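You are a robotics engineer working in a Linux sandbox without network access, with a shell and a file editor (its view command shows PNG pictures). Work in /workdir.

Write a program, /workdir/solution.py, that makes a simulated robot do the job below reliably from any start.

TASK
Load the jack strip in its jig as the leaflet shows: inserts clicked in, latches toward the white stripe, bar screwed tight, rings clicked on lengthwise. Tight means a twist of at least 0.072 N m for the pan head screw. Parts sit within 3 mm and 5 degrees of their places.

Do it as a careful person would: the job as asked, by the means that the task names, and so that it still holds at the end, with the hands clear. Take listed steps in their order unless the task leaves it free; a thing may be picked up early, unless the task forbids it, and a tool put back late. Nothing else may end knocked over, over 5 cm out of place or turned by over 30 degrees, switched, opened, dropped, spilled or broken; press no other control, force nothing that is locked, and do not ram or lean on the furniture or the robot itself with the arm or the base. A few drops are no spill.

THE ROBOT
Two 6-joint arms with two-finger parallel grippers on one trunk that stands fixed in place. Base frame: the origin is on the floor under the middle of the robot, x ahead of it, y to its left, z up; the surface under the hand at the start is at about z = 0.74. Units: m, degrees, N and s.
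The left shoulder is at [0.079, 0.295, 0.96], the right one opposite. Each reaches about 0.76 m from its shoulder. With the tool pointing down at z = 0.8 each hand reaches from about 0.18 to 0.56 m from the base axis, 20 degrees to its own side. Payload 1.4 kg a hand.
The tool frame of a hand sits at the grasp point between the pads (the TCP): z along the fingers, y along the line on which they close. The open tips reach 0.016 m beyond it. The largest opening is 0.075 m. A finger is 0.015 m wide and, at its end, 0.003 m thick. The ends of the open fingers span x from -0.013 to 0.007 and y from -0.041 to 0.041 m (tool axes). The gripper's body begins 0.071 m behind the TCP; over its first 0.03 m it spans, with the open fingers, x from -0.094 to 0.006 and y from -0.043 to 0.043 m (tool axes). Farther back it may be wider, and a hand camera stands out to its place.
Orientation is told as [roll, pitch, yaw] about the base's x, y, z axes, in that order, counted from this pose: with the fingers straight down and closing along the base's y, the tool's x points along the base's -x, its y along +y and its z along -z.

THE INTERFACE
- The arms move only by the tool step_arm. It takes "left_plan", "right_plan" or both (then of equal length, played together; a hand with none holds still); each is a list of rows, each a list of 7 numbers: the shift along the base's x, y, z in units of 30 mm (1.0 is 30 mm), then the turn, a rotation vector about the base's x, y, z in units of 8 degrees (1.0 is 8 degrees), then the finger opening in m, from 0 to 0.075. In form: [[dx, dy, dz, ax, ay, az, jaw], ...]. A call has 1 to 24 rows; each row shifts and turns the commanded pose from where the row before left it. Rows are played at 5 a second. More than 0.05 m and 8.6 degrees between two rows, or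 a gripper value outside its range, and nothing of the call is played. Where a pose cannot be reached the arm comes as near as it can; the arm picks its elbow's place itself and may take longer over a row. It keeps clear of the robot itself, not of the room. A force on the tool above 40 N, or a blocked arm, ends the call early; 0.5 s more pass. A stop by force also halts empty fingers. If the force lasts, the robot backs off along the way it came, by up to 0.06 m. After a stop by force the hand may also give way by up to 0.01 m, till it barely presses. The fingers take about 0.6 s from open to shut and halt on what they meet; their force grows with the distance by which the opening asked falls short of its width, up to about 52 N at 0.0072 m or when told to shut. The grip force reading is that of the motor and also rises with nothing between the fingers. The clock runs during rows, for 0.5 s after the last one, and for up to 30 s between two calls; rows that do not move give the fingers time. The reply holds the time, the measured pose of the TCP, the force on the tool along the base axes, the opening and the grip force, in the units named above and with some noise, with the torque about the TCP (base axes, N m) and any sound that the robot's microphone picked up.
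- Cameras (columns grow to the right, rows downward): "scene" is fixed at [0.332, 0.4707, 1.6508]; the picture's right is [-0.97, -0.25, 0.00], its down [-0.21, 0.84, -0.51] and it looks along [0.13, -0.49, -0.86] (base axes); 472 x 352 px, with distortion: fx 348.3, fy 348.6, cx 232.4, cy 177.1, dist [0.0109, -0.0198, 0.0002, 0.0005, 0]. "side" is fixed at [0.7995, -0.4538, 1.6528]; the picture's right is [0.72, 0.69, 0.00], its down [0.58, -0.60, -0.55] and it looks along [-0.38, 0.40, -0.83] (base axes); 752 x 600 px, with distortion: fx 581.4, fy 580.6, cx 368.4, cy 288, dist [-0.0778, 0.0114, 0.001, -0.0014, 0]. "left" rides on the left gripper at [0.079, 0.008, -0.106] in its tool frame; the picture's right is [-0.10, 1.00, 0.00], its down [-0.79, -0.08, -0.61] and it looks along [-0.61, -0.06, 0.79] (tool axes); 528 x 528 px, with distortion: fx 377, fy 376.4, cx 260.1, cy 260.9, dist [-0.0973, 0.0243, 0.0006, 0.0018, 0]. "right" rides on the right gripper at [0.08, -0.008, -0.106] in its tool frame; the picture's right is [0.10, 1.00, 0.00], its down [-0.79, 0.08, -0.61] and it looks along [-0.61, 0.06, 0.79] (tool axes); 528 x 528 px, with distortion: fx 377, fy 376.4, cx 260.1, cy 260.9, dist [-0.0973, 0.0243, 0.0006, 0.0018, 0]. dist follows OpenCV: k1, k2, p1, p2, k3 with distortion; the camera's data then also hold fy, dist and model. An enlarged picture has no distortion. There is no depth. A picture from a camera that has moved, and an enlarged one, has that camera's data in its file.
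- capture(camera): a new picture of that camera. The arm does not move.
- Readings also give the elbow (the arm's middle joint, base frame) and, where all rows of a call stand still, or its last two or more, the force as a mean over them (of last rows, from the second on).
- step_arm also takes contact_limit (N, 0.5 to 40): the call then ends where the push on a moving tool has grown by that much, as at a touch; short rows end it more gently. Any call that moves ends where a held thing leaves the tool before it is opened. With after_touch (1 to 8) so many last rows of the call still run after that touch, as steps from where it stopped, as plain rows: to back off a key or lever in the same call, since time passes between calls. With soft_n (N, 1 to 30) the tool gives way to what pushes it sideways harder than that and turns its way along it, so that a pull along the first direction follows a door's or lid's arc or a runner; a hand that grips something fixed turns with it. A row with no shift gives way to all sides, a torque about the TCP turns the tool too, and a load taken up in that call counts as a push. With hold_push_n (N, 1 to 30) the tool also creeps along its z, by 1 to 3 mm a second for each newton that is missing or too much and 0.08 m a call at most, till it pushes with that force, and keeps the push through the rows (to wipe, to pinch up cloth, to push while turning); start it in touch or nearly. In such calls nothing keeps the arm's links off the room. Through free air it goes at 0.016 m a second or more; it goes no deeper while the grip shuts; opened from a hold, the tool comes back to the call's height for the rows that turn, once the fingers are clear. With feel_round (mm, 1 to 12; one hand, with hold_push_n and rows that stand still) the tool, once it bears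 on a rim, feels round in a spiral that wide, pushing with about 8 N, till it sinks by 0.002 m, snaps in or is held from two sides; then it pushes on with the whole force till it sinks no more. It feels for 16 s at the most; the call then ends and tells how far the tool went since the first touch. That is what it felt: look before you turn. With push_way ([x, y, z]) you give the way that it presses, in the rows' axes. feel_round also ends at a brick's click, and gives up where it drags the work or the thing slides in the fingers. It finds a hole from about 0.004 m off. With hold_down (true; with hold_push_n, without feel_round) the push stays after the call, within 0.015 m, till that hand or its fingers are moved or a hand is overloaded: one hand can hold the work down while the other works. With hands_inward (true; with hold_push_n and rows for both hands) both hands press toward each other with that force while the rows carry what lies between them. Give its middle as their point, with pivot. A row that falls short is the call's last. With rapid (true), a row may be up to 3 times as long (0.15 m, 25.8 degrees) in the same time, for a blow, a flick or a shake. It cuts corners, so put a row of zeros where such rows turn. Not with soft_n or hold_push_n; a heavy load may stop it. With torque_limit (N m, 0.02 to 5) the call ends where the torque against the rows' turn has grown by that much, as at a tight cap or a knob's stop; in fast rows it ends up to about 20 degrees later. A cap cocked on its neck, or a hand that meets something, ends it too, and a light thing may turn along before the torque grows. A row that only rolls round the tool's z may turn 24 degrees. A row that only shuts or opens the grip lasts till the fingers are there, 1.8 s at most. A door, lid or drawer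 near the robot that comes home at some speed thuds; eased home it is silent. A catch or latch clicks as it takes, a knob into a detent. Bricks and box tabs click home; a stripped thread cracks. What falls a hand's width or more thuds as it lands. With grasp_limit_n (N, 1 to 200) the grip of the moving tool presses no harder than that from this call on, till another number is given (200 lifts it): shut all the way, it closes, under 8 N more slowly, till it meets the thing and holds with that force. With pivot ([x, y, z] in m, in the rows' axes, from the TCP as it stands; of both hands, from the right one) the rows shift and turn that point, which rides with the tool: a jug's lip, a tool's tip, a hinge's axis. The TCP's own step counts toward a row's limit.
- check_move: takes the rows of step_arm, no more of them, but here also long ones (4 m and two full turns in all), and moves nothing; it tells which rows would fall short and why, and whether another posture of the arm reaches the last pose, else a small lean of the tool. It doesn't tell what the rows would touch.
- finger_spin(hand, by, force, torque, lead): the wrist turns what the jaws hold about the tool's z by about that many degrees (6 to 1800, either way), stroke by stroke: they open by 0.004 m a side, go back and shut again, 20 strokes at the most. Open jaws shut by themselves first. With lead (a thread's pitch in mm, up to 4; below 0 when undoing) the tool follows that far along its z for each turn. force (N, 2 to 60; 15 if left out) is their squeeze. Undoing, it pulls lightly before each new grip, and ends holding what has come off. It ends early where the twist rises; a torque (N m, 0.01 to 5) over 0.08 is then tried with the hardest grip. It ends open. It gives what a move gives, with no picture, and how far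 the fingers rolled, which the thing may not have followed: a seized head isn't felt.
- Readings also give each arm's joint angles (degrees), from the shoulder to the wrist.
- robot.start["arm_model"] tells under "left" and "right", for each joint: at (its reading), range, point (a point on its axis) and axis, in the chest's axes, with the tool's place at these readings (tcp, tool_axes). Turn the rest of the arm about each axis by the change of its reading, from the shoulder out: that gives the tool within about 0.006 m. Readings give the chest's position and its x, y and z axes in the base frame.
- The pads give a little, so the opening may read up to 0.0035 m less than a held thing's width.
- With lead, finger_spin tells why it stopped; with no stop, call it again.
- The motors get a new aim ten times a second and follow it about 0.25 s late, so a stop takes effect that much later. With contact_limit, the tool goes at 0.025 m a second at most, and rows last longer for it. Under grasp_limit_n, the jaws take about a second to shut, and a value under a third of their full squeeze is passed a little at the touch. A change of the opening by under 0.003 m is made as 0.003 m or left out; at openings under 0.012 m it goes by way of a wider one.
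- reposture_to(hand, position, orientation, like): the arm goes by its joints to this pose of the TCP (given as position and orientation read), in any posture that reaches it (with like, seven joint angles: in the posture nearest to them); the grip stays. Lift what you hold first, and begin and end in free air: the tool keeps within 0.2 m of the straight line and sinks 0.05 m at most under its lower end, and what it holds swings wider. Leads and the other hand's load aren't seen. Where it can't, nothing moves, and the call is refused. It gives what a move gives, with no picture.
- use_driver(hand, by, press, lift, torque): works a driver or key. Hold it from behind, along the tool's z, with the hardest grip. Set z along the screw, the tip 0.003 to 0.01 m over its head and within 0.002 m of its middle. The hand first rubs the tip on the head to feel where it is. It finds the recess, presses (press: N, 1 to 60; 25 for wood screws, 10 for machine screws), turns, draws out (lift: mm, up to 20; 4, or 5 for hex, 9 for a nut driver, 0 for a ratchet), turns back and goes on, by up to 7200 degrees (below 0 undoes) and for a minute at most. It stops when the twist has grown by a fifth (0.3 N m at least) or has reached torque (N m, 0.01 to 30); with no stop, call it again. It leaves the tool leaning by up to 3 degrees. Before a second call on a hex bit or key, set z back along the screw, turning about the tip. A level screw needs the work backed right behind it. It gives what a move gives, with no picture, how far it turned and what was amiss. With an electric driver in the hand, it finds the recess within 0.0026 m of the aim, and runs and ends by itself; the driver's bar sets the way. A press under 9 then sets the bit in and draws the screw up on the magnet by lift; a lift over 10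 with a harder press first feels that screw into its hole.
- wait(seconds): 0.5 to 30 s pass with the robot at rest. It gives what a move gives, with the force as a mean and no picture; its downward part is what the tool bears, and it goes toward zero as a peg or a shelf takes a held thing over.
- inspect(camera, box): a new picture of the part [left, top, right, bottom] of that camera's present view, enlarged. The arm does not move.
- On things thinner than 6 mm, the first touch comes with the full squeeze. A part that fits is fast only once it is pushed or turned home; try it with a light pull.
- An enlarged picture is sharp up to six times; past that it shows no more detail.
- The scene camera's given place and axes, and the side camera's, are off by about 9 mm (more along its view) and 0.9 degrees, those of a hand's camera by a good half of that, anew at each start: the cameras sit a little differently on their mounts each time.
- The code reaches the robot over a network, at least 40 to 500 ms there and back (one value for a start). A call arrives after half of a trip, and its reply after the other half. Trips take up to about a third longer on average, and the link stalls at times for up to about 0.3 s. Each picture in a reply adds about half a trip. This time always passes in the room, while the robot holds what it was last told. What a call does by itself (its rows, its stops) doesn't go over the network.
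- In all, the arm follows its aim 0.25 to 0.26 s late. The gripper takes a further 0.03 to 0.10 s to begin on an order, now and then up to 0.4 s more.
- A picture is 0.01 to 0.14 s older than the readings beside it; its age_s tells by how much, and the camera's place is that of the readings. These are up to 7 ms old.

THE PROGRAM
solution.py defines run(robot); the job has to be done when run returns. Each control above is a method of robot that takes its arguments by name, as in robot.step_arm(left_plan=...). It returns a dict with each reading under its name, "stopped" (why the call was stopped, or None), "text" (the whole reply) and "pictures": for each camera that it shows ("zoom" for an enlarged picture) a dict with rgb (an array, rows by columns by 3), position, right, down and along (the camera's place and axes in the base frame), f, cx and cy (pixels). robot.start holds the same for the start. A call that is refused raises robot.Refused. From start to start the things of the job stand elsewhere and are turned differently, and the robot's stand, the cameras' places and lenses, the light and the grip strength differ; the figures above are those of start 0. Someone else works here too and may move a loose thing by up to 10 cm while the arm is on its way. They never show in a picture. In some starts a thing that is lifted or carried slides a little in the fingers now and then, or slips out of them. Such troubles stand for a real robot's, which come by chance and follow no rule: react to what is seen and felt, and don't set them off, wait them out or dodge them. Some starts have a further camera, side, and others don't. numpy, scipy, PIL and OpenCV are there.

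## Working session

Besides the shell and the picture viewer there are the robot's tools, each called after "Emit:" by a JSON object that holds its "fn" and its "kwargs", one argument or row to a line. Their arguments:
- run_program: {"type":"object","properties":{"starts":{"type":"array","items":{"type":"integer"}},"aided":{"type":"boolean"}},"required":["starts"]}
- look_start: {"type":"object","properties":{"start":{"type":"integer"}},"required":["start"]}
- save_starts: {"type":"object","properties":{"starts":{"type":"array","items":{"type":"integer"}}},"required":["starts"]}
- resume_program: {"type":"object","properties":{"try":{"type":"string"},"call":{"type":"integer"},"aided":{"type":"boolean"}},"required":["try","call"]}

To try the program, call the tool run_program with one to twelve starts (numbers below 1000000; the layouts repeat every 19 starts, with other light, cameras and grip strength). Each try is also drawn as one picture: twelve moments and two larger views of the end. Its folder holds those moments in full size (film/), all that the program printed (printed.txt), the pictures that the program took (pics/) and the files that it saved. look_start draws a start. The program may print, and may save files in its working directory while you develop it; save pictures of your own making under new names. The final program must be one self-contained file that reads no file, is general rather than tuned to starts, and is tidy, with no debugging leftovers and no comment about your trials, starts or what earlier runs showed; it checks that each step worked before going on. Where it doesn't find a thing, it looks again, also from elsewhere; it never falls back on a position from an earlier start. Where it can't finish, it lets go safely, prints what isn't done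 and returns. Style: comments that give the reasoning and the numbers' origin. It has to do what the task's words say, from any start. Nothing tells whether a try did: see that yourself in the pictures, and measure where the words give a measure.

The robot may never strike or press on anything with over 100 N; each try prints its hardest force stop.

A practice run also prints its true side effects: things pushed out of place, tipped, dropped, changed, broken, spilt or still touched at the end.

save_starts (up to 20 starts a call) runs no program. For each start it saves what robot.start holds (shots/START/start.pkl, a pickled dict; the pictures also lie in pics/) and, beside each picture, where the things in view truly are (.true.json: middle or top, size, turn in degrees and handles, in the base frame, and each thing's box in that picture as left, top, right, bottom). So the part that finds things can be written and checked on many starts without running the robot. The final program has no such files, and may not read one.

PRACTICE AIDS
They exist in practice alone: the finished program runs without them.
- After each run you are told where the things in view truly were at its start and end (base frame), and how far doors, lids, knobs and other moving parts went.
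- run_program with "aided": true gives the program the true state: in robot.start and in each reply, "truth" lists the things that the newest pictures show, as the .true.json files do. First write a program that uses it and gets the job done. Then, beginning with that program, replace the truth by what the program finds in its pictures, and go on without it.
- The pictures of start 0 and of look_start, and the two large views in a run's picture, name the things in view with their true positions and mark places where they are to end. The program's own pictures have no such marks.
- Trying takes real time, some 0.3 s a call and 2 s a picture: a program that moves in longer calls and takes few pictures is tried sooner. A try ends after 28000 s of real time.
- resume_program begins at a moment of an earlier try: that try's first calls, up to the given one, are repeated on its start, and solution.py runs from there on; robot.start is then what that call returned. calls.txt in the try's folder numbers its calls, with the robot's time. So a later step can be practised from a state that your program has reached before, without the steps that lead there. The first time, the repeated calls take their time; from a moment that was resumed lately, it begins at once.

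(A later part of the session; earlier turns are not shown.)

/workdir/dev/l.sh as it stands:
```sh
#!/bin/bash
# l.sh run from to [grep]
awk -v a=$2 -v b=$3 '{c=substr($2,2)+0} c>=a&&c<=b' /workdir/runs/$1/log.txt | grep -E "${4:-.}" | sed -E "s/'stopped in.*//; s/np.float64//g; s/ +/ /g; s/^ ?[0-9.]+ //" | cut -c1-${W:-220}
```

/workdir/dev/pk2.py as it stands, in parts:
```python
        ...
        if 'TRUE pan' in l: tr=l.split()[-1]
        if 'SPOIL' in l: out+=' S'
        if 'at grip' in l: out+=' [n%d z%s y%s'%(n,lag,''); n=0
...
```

```bash
cd /workdir && cp old/final_030.py solution.py && cd dev && sed -i "s/if 'SPOIL' in l: out+=' S'/if 'AGAIN' in l: out+=' |'\n        if 'RELAX' in l: out+='R'/" pk2.py && python3 pk2.py '033*' | sed -E 's/ y est/ e/g; s/true/t/g; s/( \(-?[0-9]+\))+/ L/g' | cut -c1-260; python3 rl.py '033*' '032*' | sed "s/'//g" | cut -c1-170
```

```text
50 c113 5.,119.: [n15 z1.9 e0 t?] | [n9 z0.4 e0 t0] | [n9 z1.2 e-8 t8] [n2 z0.8 e-5 t6] held -5,0 t6
50 c192 -35.,-46.: [n6 z1. e0 t1] |R [n14 z2.1 e-0 t0] | [n7 z1. e4 t4] held 3,1 t4
52 c127 5.,119.: [n20 z1.9 e-11 t11] L [n4 z1.4 e-4 t6] | [n17 z1.3 e-0 t1] | [n13 z1.9 e8 t7]R [n9 z-0.6 e1 t0] held 1,-1 t0
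52 c254 -34.,-30.:R [n16 z-0. e7 t7] [n3 z0.3 e7 t8] [n2 z0. e6 t6] | [n5 z1.3 e6 t6] [n18 z1.2 e18 t22] LR L [n9 z0.6 e-5 t5] | [n5 z1.4 e17 t18]R [n19 z0.6 e13 t13] L [n9 z1. e4 t6] held 3,7 t6
57 c120 5.,120.: [n15 z1.5 e-13 t14] [n6 z1.6 e1 t0] | [n16 z1.8 e2 t2] | [n6 z1.3 e-9 t9] L [n4 z1.8 e5 t5] held 5,-1 t4
57 c225 -35.,74.: [n6 z1.3 e9 t9]R [n17 z1.3 e1 t1] | [n5 z1.2 e5 t5] [n7 z2.3 e1 t1] | [n19 z2.1 e-1 t2] held 0,0 t1
66 c129 10.,-105.:R [n23 z1.8 e-11 t11] L [n6 z2.1 e0 t1] |RR [n22 z0.1 e-1 t2] |RR [n21 z0.2 e0 t1] held -0,0 t0
66 c271 -35.,-61.: [n11 z2.1 e5 t5] |R [n13 z1.6 e-1 t1] | [n7 z1.2 e13 t14] [n2 z1.2 e9 t8]R [n13 z1.1 e14 t14] [n10 z1.2 e-0 t0] held 0,0 t0
67 c213 10.,120.:R [n13 z1.7 e-9 t10] [n4 z1.2 e9 t10] [n4 z1.8 e-11 t13] [n4 z1.8 e1 t0] |R [n19 z1.4 e1 t0] |R [n22 z2.3 e-14 t15] [n8 z2.2 e-2 t4] held -3,-1 t4
67 c354 -35.,60.: [n8 z1.7 e-2 t2] | [n10 z1.7 e-5 t5] [n8 z2.2 e0 t0] | [n12 z2.1 e-2 t1] held -0,0 t2
68 c125 10.,120.:R [n17 z0.2 e-1 t2] |R [n15 z1.2 e0 t2] |R [n20 z0.7 e-3 t4] held -3,-2 t4
68 c228 -35.,15.: [n15 z2.3 e6 t6]R [n19 z1.2 e6 t0] | [n19 z1.9 e3 t3] | [n6 z1.6 e3 t3] held 2,2 t3
75 c139 10.,-106.:RR [n28 z1.2 e9 t9] [n6 z1.4 e3 t3] |RR [n28 z2.2 e1 t3] |RR [n28 z2.7 e4 t6] held 4,-1 t5
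75 c307 -35.,-30.:RR [n23 z0.1 e-0 t0] |R [n16 z0.9 e-0 t0] |R [n12 z0.9 e-1 t0] held 0,0 t0
76 c128 5.,120.: [n20 z0.6 e-8 t8] [n2 z1. e-9 t10] [n11 z1.1 e-1 t1] | [n21 z1.4 e-9 t9] [n7 z1.3 e-1 t1] | [n11 z0.9 e0 t1] held -0,-1 t0
76 c281 -35.,59.: [n9 z1.9 e3 t4] |R [n8 z0.5 e-0 t0] |R [n12 z0.9 e6 t6] [n5 z1.3 e-2 t3] held -2,2 t3
03249 c165 left  l 10. 120. held -0.21 -0.93 cost 0.614 tip 1.5,0.1,23.9 n 4 | 0.3,-0.1,0.1 | NECK 43.47
03249 c213 right l -34. 0. held 2.75 0.45 cost 14.58 tip 9.9,-0.8,21.1 n 5 | 0.0,1.4,1.0 | NECK 43.77
03250 c162 left  l 5. 119. held -2.87 -1.17 cost 3.040 tip 3.2,0.3,24.7 n 5 | -0.2,-0.4,0.0 | NECK 43.73
03250 c226 right l -35. 60. held -0.49 3.41 cost 8.849 tip 10.2,0.0,20.7 n 6 | 1.4,-3.7,4.9 H -0.6,1.1,1.4 | NECK 43.79
03252 c270 left  l 5. 119. held -4.89 -0.16 cost 5.514 tip 4.0,1.4,22.9 n 5 | 0.2,-0.4,1.4 | NECK 43.68
03252 c326 right l -34. -16. held 1.59 0.05 cost 9.186 tip 8.8,0.3,21.6 n 10 | 0.2,-1.0,4.0 H -0.2,1.4,-0.2 | NECK 43.84
03257 c306 left  l 5. 119. held -5.76 -0.86 cost 7.816 tip 2.3,1.0,22.9 n 7 | -0.1,-0.2,0.6 | NECK 43.65
03259 c154 left  l 0. -106. held 1.46 -0.72 cost 1.535 tip -3.3,-0.2,22.9 n 8 | 0.1,0.3,1.7 -0.0,0.2,0.5 | NECK 43.77
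03259 c233 right l -35. -15. held 0.45 0.3 cost 5.506 tip 9.1,-0.0,22.1 n 6 | -0.1,1.0,-0.6 | NECK 43.63
03265 c137 left  l 5. -106. held 3.36 -0.62 cost 5.119 tip 0.1,-0.3,22.6 n 6 | 0.2,-0.0,0.3 | NECK 43.62
03265 c206 right l -35. -45. held 0.49 -0.98 cost 6.498 tip 7.8,-0.0,22.3 n 13 | 0.1,1.3,-0.1 | NECK 43.69
03266 c249 left  l 10. -106. held -0.54 0.48 cost 0.794 tip 1.6,0.4,23.2 n 6 | -0.1,-0.6,0.7 | NECK 43.67
03266 c306 right l -35. -61. held 3.11 -5.82 cost inf tip  n 0 | |  it has to be taken in another grip
03266 c351 right l -1. 7. held 0.35 -4.75 cost inf tip -4.0,0.3,23.3 n 0 | | 
03266 c372 right r -44. 90. held -0.15 1.09 cost 11.60 tip -4.0,0.6,23.3 n 12 | 0.3,0.0,1.2 | NECK 43.69
03267 c276 left  l 10. 120. held -4.75 0.73 cost 5.725 tip -0.1,0.8,23.6 n 5 | -0.1,-0.5,1.7 ..4.. -0.2,-0.8,1.8 | NECK 43.72
03267 c349 right l -35. 59. held -2.33 0.28 cost 21.79 tip 8.6,0.7,21.7 n 6 | 0.6,-0.6,1.6 | NECK 43.49
03268 c240 left  l -20. 45. held -2.28 -0.01 cost 5.679 tip 7.0,0.6,21.8 n 6 | 0.0,-0.1,2.3 -0.1,-0.2,-0.3 | NECK 43.69
03268 c373 right l -35. 44. held 14.65 9.09 cost inf tip  n 0 | |  it has to be taken in another grip
03268 c479 right l -1. 19. held 0.14 -4.81 cost inf tip -7.6,-0.2,24.2 n 0 | | 
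03268 c500 right r -39. 90. held 0.71 0.44 cost 3.983 tip -7.6,0.5,25.0 n 8 | 0.8,-0.1,0.4 | NECK 43.71
03272 c170 left  l 10. -106. held 1.75 -2.45 cost 2.354 tip 1.2,-0.2,23.0 n 13 | -0.2,-0.3,2.5 0.2,-0.3,1.4 | NECK 43.44
03272 c253 right l -35. -61. held -0.86 4.51 cost 15.97 tip 7.8,0.5,22.5 n 8 | -0.2,1.5,-0.2 | NECK 43.61
03275 c315 left  l -21. -17. held -2.81 -12.65 cost 4.663 tip 9.3,0.8,21.2 n 5 | 0.1,0.4,1.7 -0.3,-0.5,-0.2 | NECK 43.69
03275 c355 right l -36. 15. held -1.43 -0.26 cost 9.928 tip 9.7,0.5,21.2 n 10 | 0.3,-0.7,-1.2 | NECK 43.85
03276 c204 left  l 5. -106. held -1.19 -0.61 cost 1.277 tip 1.4,0.6,22.4 n 8 | 0.1,-0.6,0.5 | NECK 43.75
03276 c329 right l -35. 59. held -0.55 -1.94 cost 6.453 tip 9.5,0.4,21.2 n 9 | -0.2,0.3,-0.7 | NECK 43.77
03350 c170 left  l 5. 119. held -5.32 0.3 cost 5.734 tip 4.0,0.8,23.0 n 4 | -0.2,-0.3,0.7 | NECK 43.61
03350 c234 right l -35. -46. held 2.69 0.93 cost 8.558 tip 9.4,-0.7,21.7 n 7 | -0.4,1.9,0.0 | NECK 43.85
03352 c229 left  l 5. 119. held 0.94 -0.85 cost 0.851 tip 3.1,0.3,23.5 n 5 | -0.0,0.0,-0.0 | NECK 43.63
03352 c392 right l -34. -30. held 3. 6.52 cost 20.63 tip 7.3,-0.1,22.3 n 13 | 0.2,-2.9,5.8 0.4,-0.6,1.0 | NECK 43.85
03357 c197 left  l 5. 120. held 4.51 -1.03 cost 5.057 tip 4.6,-0.8,23.4 n 6 | 0.4,-0.5,0.6 | NECK 43.76
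03357 c312 right l -35. 74. held 0.45 0.26 cost 8.131 tip 9.6,0.2,21.2 n 6 | -0.2,0.5,-0.6 | NECK 43.63
03366 c235 left  l 10. -105. held -0.37 0.07 cost 0.302 tip 1.5,0.3,26.8 n 7 | -0.2,-0.3,2.7 -0.1,-0.4,1.9 -0.2,-0.3,0.2 | NECK 43.71
03366 c365 right l -35. -61. held 0.17 0.38 cost 7.520 tip 8.7,0.3,22.1 n 9 | -0.7,1.0,3.6 0.5,-0.4,1.6 0.1,-0.6,-0.1 | NECK 43.54
03367 c323 left  l 10. 120. held -3.37 -0.58 cost 3.961 tip 2.9,0.5,24.2 n 7 | -0.6,-0.3,0.2 | NECK 43.67
03367 c417 right l -35. 60. held -0.2 0.02 cost 8.787 tip 10.2,0.2,20.8 n 10 | -0.2,0.7,-0.6 | NECK 43.70
03368 c203 left  l 10. 120. held -3.1 -1.5 cost 3.658 tip 1.8,0.6,24.2 n 5 | 0.5,0.0,-0.0 | NECK 43.59
03368 c320 right l -35. 15. held 2. 1.52 cost 10.91 tip 10.8,-0.4,20.0 n 12 | -0.0,0.1,-0.7 | NECK 43.85
03375 c265 left  l 10. -106. held 4.31 -1.34 cost 5.165 tip 1.3,0.0,23.0 n 9 | -0.4,-0.7,4.0 -0.2,-0.7,3.2 -0.2,-0.7,1.2 | NECK 43.85
03375 c387 right l -35. -30. held 0.4 0.38 cost 7.473 tip 9.2,0.3,21.5 n 9 | -0.7,1.2,1.9 -0.2,0.4,-0.7 | NECK 43.85
03376 c244 left  l 5. 120. held -0.06 -0.83 cost 0.160 tip 4.0,0.3,23.4 n 8 | -1.3,0.2,2.3 0.4,-0.3,0.1 | NECK 43.58
03376 c334 right l -35. 59. held -1.53 1.61 cost 9.107 tip 10.8,0.6,20.2 n 10 | 3.5,-3.7,5.1 ..6.. -0.1,0.4,1.3 | NECK 43.60
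```

```bash
cd /workdir/dev && W=135 ./l.sh 033_start66 200 250 'RELAX|AGAIN|fit head|fit held|at grip|gripped|TRUE pan|over' | head -50; W=120 ./l.sh 033_start67 85 212 'miss|over|HOP|TROUBLE|STEP|TRUE cable|fit held|fit side' | head -90
```

```text
c201 fit head p109 screw [ 95.8 357.9 -17.7 -0.5 -2.3 179.5] 0.61 [ 3.36 0.54 12.23] [10.35 0.02]
c203 at grip [-0.05 0.88 0.2 0.03 -0. 0.02]
c204 TRUE pan head screw [0.6, 0.36, 0.757] -94.00 2
c204 gripped [ 0.35 0.58 0.51 0. -0.1 -0. ]
c205 fit head p110 screw [ 95.2 359. -18. -1.8 -1.7 179.7] 0.63 [ 3.73 0.2 13.24] [10.29 -0.98]
c205 AGAIN
c213 RELAX
c215 fit head p111 screw [ 95.4 358.4 -17.7 -0.6 -2.3 179.4] 0.61 [ 3.87 1.98 12.47] [10.29 -0.23]
c217 RELAX
c219 fit head p112 screw [ 95.3 358.8 -17.6 -0.5 -2.4 179.5] 0.61 [ 3.5 1.35 13.41] [10.27 -0.1 ]
c222 fit head p113 screw [ 95.5 358.8 -17.7 -0.6 -2.4 179.5] 0.61 [ 3.08 0.8 14.76] [10.23 -0.08]
c225 fit head p114 screw [ 95.3 358.5 -18.1 -0.6 -2.6 179.5] 0.61 [ 2.99 0.89 15.47] [10.07 -0.37]
c228 fit head p115 screw [ 95.6 359.3 -17.7 -0.7 -2.2 179.4] 0.61 [ 4.35 2.21 12.58] [10.02 -0.72]
c231 fit head p116 screw [ 95.5 358.4 -18.1 -0.6 -2.6 179.5] 0.61 [ 3.37 -0.19 15.26] [ 9.92 -0.09]
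c231 at grip [-0.17 -1.04 0.48 -0.13 -0.08 -0.09]
c232 TRUE pan head screw [0.6, 0.36, 0.757] -93.00 1
c232 gripped [ 1.21 -0.73 1.22 0.11 -0.52 -0.08]
c233 fit head p117 screw [ 95.9 358.2 -17.8 -1. -2.7 179.6] 0.59 [ 3.16 0.26 15.52] [10.03 0.04]
c234 TRUE pan head screw [0.598, 0.36, 0.778] -93.00 0
c235 fit held p118 screw [ 93.1 359.1 3.4 -0.4 -2.7 178. ] 0.58 [ 0.55 0.27 -0.04 -0.37 0.07 1.67] [ 1.06 0.27 27.25]
c236 TRUE pan head screw [0.529, 0.282, 0.839] -25.00 11
c237 TRUE pan head screw [0.505, 0.116, 0.85] 87.00 0
c238 TRUE pan head screw [0.505, 0.116, 0.829] 87.00 0
c240 TRUE pan head screw [0.505, 0.116, 0.828] 87.00 0
c240 fit held p121 screw [ 0.3 115.8 53.6 -0.2 0.3 -1.3] 0.52 [ 0.14 0. -0.11 -0.42 0.33 1.6 ] [ 1.21 0.28 27.15]
c241 TRUE pan head screw [0.506, 0.113, 0.824] 87.00 0
c243 TRUE pan head screw [0.505, 0.113, 0.824] 87.00 0
c243 fit held p124 screw [ 0.6 113.1 49.2 -0.5 0.2 -1.2] 0.48 [ 0.06 -0.04 -0. -0.06 0.23 1.32] [ 1.27 0.24 27.15]
c244 TRUE pan head screw [0.506, 0.112, 0.818] 87.00 0
c246 fit held p127 screw [ 0.9 111.7 43.5 -0.3 0.3 -1.1] 0.53 [ 0.28 0.1 -0.54 -0.42 -0.14 1.26] [ 1.54 0.34 26.61]
c247 TRUE pan head screw [0.504, 0.112, 0.814] 87.00 0
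c249 fit held p130 screw [ -0.9 112.3 39.3 -0.2 0. -0.5] 0.54 [-0.14 -0.12 0.34 0.24 0.22 0.65] [ 1.4 0.22 26.95]
c250 TRUE pan head screw [0.506, 0.112, 0.817] 87.00 0
c88 TRUE cable support bar [0.564, 0.211, 0.746] 2.00 0
c89 TRUE cable support bar [0.563, 0.211, 0.765] 2.00 0
c90 TRUE cable support bar [0.564, 0.211, 0.766] 2.00 0
c90 fit held p45 bar [ 66.7 209.9 -11.8 -2.6 -0.5 92.7] 0.58 [-3.49 -1.53 5.34 -0.24 -1.44 -0.52] [-0.84 -1.53 24.48]
c91 TRUE cable support bar [0.532, 0.059, 0.847] -68.00 5
c92 TRUE cable support bar [0.506, 0.009, 0.824] -90.00 3
c93 fit held p47 bar [ 0.2 7.9 49.4 2.3 0.5 -0.4] 0.59 [ 2.85 1. -4.45 0.29 1.6 0.63] [ 2.01 -0.53 20.03]
c96 fit side p49 bar [ 0.2 8.1 51.2 2.4 0.5 -0.4] 0.45 [0.01 0.17 1.85 0.11 0. 0.07]
c96 miss [ 0.18 8.07 1.91 2.4 0.5 -0.35]
c97 TRUE cable support bar [0.507, 0.002, 0.824] -90.00 1
c98 fit held p51 bar [ 2.2 2.1 50.4 0.3 -0.1 -0.2] 0.64 [ 0.7 0.29 -1.41 0.01 0.06 0.02] [ 2.72 -0.25 18.62]
c99 fit side p53 bar [ 2.2 2.4 50.1 0.4 -0.1 -0.2] 0.50 [-0.02 0.31 -0.23 0.04 -0. 0.04]
c99 miss [ 2.19 2.39 0.85 0.37 -0.13 -0.21]
c100 TRUE cable support bar [0.506, 0.002, 0.823] -90.00 1
c101 fit held p55 bar [ 0.8 1.9 49.6 0.4 -0. -0.1] 0.64 [ 0.28 0.1 -0.5 0. 0.06 0.01] [ 3. -0.14 18.12]
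c102 fit side p57 bar [ 0.8 1.6 49.5 0.5 -0. -0.1] 0.52 [ 0.01 -0.34 -0.11 0.07 0. 0.07]
c102 miss [ 0.85 1.57 0.19 0.52 -0.05 -0.07]
c103 TRUE cable support bar [0.504, 0.001, 0.822] -90.00 1
c104 fit held p59 bar [-0.7 1. 48. 0. 0.1 -0.2] 0.65 [-0.06 0.02 0.07 0.02 -0.09 0.04] [ 2.94 -0.12 18.19]
c105 fit side p61 bar [-0.7 0.6 48.4 0.1 0.1 -0.2] 0.52 [ 0.01 -0.4 0.35 0.11 0. 0.05]
c105 miss [-0.74 0.58 -0.91 0.14 0.13 -0.15]
c106 TRUE cable support bar [0.507, -0.001, 0.82] -90.00 1
c107 fit held p63 bar [ 1.7 -0.9 46. -0.4 -0.3 -0.3] 0.65 [-0.25 -0.08 0.38 0.04 -0.25 0.09] [ 2.69 -0.2 18.57]
c108 fit side p65 bar [ 1.7 -1.1 46.6 -0.3 -0.3 -0.2] 0.52 [ 0.01 -0.21 0.56 0.12 0. 0.03]
c108 miss [ 1.73 -1.14 3.27 -0.26 -0.27 -0.22]
c109 TRUE cable support bar [0.504, 0.001, 0.814] -90.00 1
c110 TRUE cable support bar [0.504, 0.001, 0.813] -90.00 1
c110 fit held p67 bar [-1.3 0.1 39.1 -0.2 0.1 -0.2] 0.65 [-0.35 -0.08 0.58 0.01 -0.23 0.02] [ 2.35 -0.28 19.15]
c111 fit side p69 bar [-1.3 1.3 39.6 -0.2 0.1 -0.3] 0.56 [ 0.02 1.16 0.5 0.04 -0. -0.02]
c111 miss [-1.27 1.28 -3.66 -0.17 0.14 -0.26]
c112 TRUE cable support bar [0.505, -0.001, 0.817] -90.00 1
c113 TRUE cable support bar [0.505, -0.002, 0.817] -90.00 1
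c113 fit held p71 bar [-0.5 -1.9 42.8 -0.2 -0.1 0.1] 0.66 [ 0.27 0.05 -0.42 -0. 0.06 0.01] [ 2.61 -0.24 18.73]
c114 fit side p73 bar [-0.5 -1.9 43.5 -0. -0.1 0.1] 0.52 [ 0.01 -0.01 0.73 0.15 0. 0.04]
c114 miss [-0.5 -1.87 0.22 -0.04 -0.1 0.1 ]
c115 TRUE cable support bar [0.504, -0.002, 0.818] -90.00 1
c116 fit held p75 bar [-0.9 -1.7 44.7 -0.2 0.1 0. ] 0.65 [ 0.36 0.1 -0.56 0.01 0.02 0.03] [ 2.98 -0.14 18.17]
c117 fit side p77 bar [-0.9 -2. 44.8 -0.1 0.1 0.1] 0.53 [ 0.01 -0.31 0.1 0.09 0. 0.06]
c117 miss [-0.92 -1.96 1.46 -0.07 0.07 0.09]
c118 TRUE cable support bar [0.504, -0.001, 0.818] -90.00 1
c119 fit held p79 bar [-0.7 -1.6 44.1 -0.3 0.1 0.1] 0.66 [-0.38 -0.08 0.58 0.03 -0.26 0.07] [ 2.59 -0.22 18.75]
c120 fit side p81 bar [-0.7 -1.7 44.7 -0.2 0.1 0.1] 0.52 [ 0.02 -0.01 0.62 0.14 0. 0.03]
c120 miss [-0.69 -1.66 1.43 -0.19 0.09 0.09]
c121 TRUE cable support bar [0.505, -0.001, 0.818] -90.00 1
c122 fit held p83 bar [-0.4 -0.8 43.8 -0.2 0.1 0.1] 0.66 [ 0.13 0.02 -0.17 0.01 -0.06 0.03] [ 2.73 -0.2 18.58]
c123 fit side p85 bar [-0.3 -0.8 44.2 -0.2 0.1 0.1] 0.52 [ 0.01 -0.06 0.32 0.06 0. 0.03]
c123 miss [-0.35 -0.81 0.86 -0.17 0.13 0.11]
c124 TRUE cable support bar [0.504, 0.0, 0.815] -90.00 1
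c125 TRUE cable support bar [0.504, 0.0, 0.81] -90.00 1
c127 fit side p89 bar [-0.4 -0.4 36.6 0.2 -0.1 -0. ] 0.57 [ 0.02 -0.22 0.73 0.37 0. 0.05]
c127 miss [-0.44 -0.37 1.31 0.19 -0.13 -0.03]
c127 over [-0.44 -0.37 1.31 0.19 -0.13 -0.03]
c128 TRUE cable support bar [0.505, 0.0, 0.81] -90.00 1
c130 fit side p93 bar [ 0.2 -0.6 36.4 0.3 -0.1 0. ] 0.57 [ 0.02 -0.13 0.7 0.07 0. 0.05]
c130 miss [ 0.23 -0.59 1.14 0.28 -0.08 0.03]
c130 over [ 0.23 -0.59 1.14 0.28 -0.08 0.03]
c133 fit side p97 bar [ 0.3 -0.5 36.4 0.4 -0.2 0.1] 0.58 [0.02 0.03 0.66 0.21 0. 0.04]
c133 miss [ 0.27 -0.46 1.11 0.36 -0.24 0.09]
c133 over [ 0.27 -0.46 1.11 0.36 -0.24 0.09]
c136 fit side p101 bar [ 0.3 -0.4 36.4 0.4 -0.3 0.1] 0.58 [0.02 0.11 0.62 0.08 0. 0.04]
c136 miss [ 0.29 -0.41 1.08 0.39 -0.26 0.12]
c136 over [ 0.29 -0.41 1.08 0.39 -0.26 0.12]
c136 TROUBLE it missed its pockets
c136 STEP the bar 1
c139 TRUE cable support bar [0.505, 0.0, 0.829] -90.00 1
c140 TRUE cable support bar [0.504, 0.0, 0.829] -90.00 0
c143 TRUE cable support bar [0.384, 0.152, 0.918] -52.00 1
c144 TRUE cable support bar [0.376, 0.158, 0.918] -51.00 1
c146 fit held p104 bar [-127.1 156.6 142. 0.4 0.7 39.5] 0.67 [-0.9 -0.25 1.6 0.11 -0.77 0.24] [ 1.83 -0.45 20.19]
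c147 TRUE cable support bar [0.505, 0.007, 0.846] -89.00 1
c148 TRUE cable support bar [0.505, 0.005, 0.823] -89.00 1
c149 fit held p106 bar [-0.2 4.3 48.3 1. 0.3 0.6] 0.62 [ 0.37 0.08 -0.59 0.02 0.18 0.05] [ 2.2 -0.37 19.59]
c150 TRUE cable support bar [0.505, 0.006, 0.823] -89.00 1
c152 fit side p108 bar [-0.2 5.4 49.2 1.3 0.3 0.6] 0.49 [-0. 1.1 0.87 0.32 0.01 0.04]
c152 miss [-0.2 5.43 -0.11 1.33 0.27 0.62]
c153 TRUE cable support bar [0.504, 0.003, 0.82] -90.00 0
c154 fit held p110 bar [-1.2 1.8 45.9 0.1 0.4 0.3] 0.65 [ 0.01 0.01 -0.03 0.02 -0.31 0.04] [ 2.22 -0.36 19.56]
c155 TRUE cable support bar [0.504, 0.003, 0.821] -90.00 0
c155 fit side p112 bar [-1.2 2. 47.6 0.3 0.4 0.4] 0.51 [0.02 0.22 1.64 0.19 0. 0.03]
c155 miss [-1.16 2.03 -1.72 0.3 0.36 0.38]
c156 TRUE cable support bar [0.506, 0.001, 0.822] -90.00 1
c157 fit held p114 bar [ 0.7 0.8 47.8 0. -0.1 0.2] 0.65 [ 0.35 0.06 -0.54 0.02 -0.07 0.06] [ 2.57 -0.31 19.02]
c158 fit side p116 bar [ 0.7 0.9 48.8 0.1 -0.1 0.3] 0.51 [0.01 0.08 1.03 0.14 0. 0.07]
c158 miss [ 0.71 0.88 -0.47 0.14 -0.12 0.27]
c159 TRUE cable support bar [0.507, 0.0, 0.819] -90.00 1
c160 fit held p118 bar [ 2.2 -0.7 44.4 -0.2 -0.3 0.2] 0.66 [-0.33 -0.05 0.48 0.02 -0.26 0.05] [ 2.24 -0.36 19.5 ]
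c161 fit side p120 bar [ 2.2 -0.2 45.6 -0.1 -0.3 0.2] 0.51 [0.02 0.53 1.14 0.14 0. 0.03]
c161 miss [ 2.23 -0.2 2.28 -0.09 -0.27 0.21]
c162 TRUE cable support bar [0.506, -0.001, 0.818] -90.00 1
c163 fit held p122 bar [ 1.4 -1.6 43.2 -0.3 -0.1 0.1] 0.67 [-0.02 -0. 0.06 0.01 -0.14 0.02] [ 2.22 -0.36 19.55]
```

```bash
cd /workdir && ls && cmp solution.py old/final_030.py && echo same && wc -l src/* && diff -r src old/src9 | head -400
```

```text
build.py
dev
e.py
ed.py
mont.py
old
pics
runs
shots
solution.py
src
start0
tr.py
same
    24 src/00_head.py
    34 src/05_dev.py
    74 src/10_geometry.py
   132 src/20_shapes.py
   180 src/30_parts.py
   214 src/40_vision.py
    44 src/45_colours.py
   259 src/50_arm.py
    86 src/60_ground.py
   337 src/70_bench.py
   111 src/80_plans.py
   371 src/85_hands.py
   445 src/90_job.py
    19 src/95_run.py
  2330 total
diff -r src/85_hands.py old/src9/85_hands.py
6d5
< HEAD = 9 * MM        # the width of a screw's head
208,210c207,214
<             tool = self.pinch_head(arm, thing, tool)
<         else:
<             self.pinch(arm, tool, width)
---
>             tool = self.centre_on_head(arm, thing, tool)
>         log('at grip', gap(arm.tool, tool) * U)  #DEV
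>         if np.linalg.norm(gap(arm.tool, tool)[:3]) > 5 * MM:
>             raise Trouble("something is in the fingers' way")
>         self.pinch(arm, width)
>         log('gripped', gap(arm.tool, tool) * U)  #DEV
>         if not width - PAD_GIVE < arm.opening < width + 2 * MM:
>             raise Trouble("the grip missed it")
217,237c221,228
<     def pinch_head(self, arm, screw, tool):
<         """Jaws that shut 1 mm off its middle tip a standing screw by 7 degrees, and the joints' play is more than
<         that. It stays so between the pads, and a hand that leans to make up for it meets the pocket's rim early."""
<         toppled = screw.base is self.strip
<         for attempt in range(5):
<             if attempt:
<                 arm.grip(HEAD + 2 * ROOMY, rest=2)
<             tool = self.centre_on(arm, screw, tool, HEAD_MIDDLE * toppled)   # over its tip, the jaws push it upright
<             self.pinch(arm, tool, HEAD)
<             if toppled or abs(self.see_screw(arm, screw)[:3, 2] @ arm.tool[:3, 1]) < np.radians(5 + attempt):
<                 break
<         return tool
< 
<     def centre_on(self, arm, screw, tool, point):
<         """Brings the middle of the jaws over a point of a screw. Returns the tool's frame there."""
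<         for _ in range(8):
<             if gap(arm.tool, arm.aim)[2] > 2.5 * MM:   # more lag than in free air: the pads bear on wood, and stick
<                 tool = shift(z=gap(arm.tool, tool)[2] + 0.5 * MM) @ tool
<                 log('RELAX')  #DEV
<                 arm.move(tool, pace=5)
<             tool = tool @ shift(y=carry(inverse(tool) @ self.see_screw(arm, screw), point)[1])
---
>     def centre_on_head(self, arm, screw, tool):
>         """Jaws that shut 1 mm off its middle tip a screw by 7 degrees, and the joints' play is more than that."""
>         for _ in range(3):
>             picture = self.close_up(arm, screw, 0.01)
>             fit = leaning(picture, screw, screw.frame, 12, IN_HOLE, self.others(screw))
>             noted('head', picture, 'screw', fit.frame, fit.score, self.others(screw), at=str(carry(inverse(arm.tool) @ fit.frame, HEAD_MIDDLE) * 1e3), goal=str(carry(inverse(tool) @ fit.frame, HEAD_MIDDLE) * 1e3))  #DEV
>             if convincing(fit, screw):
>                 tool = tool @ shift(y=carry(inverse(tool) @ fit.frame, HEAD_MIDDLE)[1])
240c231
<             arm.settle(tool, (1.5, 0.4, 1.0), 2)
---
>             arm.settle(tool, (1.5, 0.4, 1.0))
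243,249d233
<     def see_screw(self, arm, screw):
<         """The frame of a screw that is loose in a hole, as this posture's picture shows it."""
<         picture = self.close_up(arm, screw, 0.01)
<         fit = leaning(picture, screw, screw.frame, 14, IN_HOLE, self.others(screw))
<         noted('head', picture, 'screw', fit.frame, fit.score, self.others(screw), at=str(carry(inverse(arm.tool) @ fit.frame, HEAD_MIDDLE) * 1e3), lean=str(np.degrees((inverse(arm.tool) @ fit.frame)[:2, 2])))  #DEV
<         return fit.frame if convincing(fit, screw) else screw.frame
< 
261c245
<     def pinch(arm, tool, width):
---
>     def pinch(arm, width):
263,265d246
<         log('at grip', gap(arm.tool, tool) * U)  #DEV
<         if np.linalg.norm(gap(arm.tool, tool)[:3]) > 5 * MM:
<             raise Trouble("something is in the fingers' way")
267,269d247
<         log('gripped', gap(arm.tool, tool) * U)  #DEV
<         if not width - PAD_GIVE < arm.opening < width + 2 * MM:
<             raise Trouble("the grip missed it")
diff -r src/90_job.py old/src9/90_job.py
5a6
> HEAD = 9 * MM                           # the width of a screw's head
```

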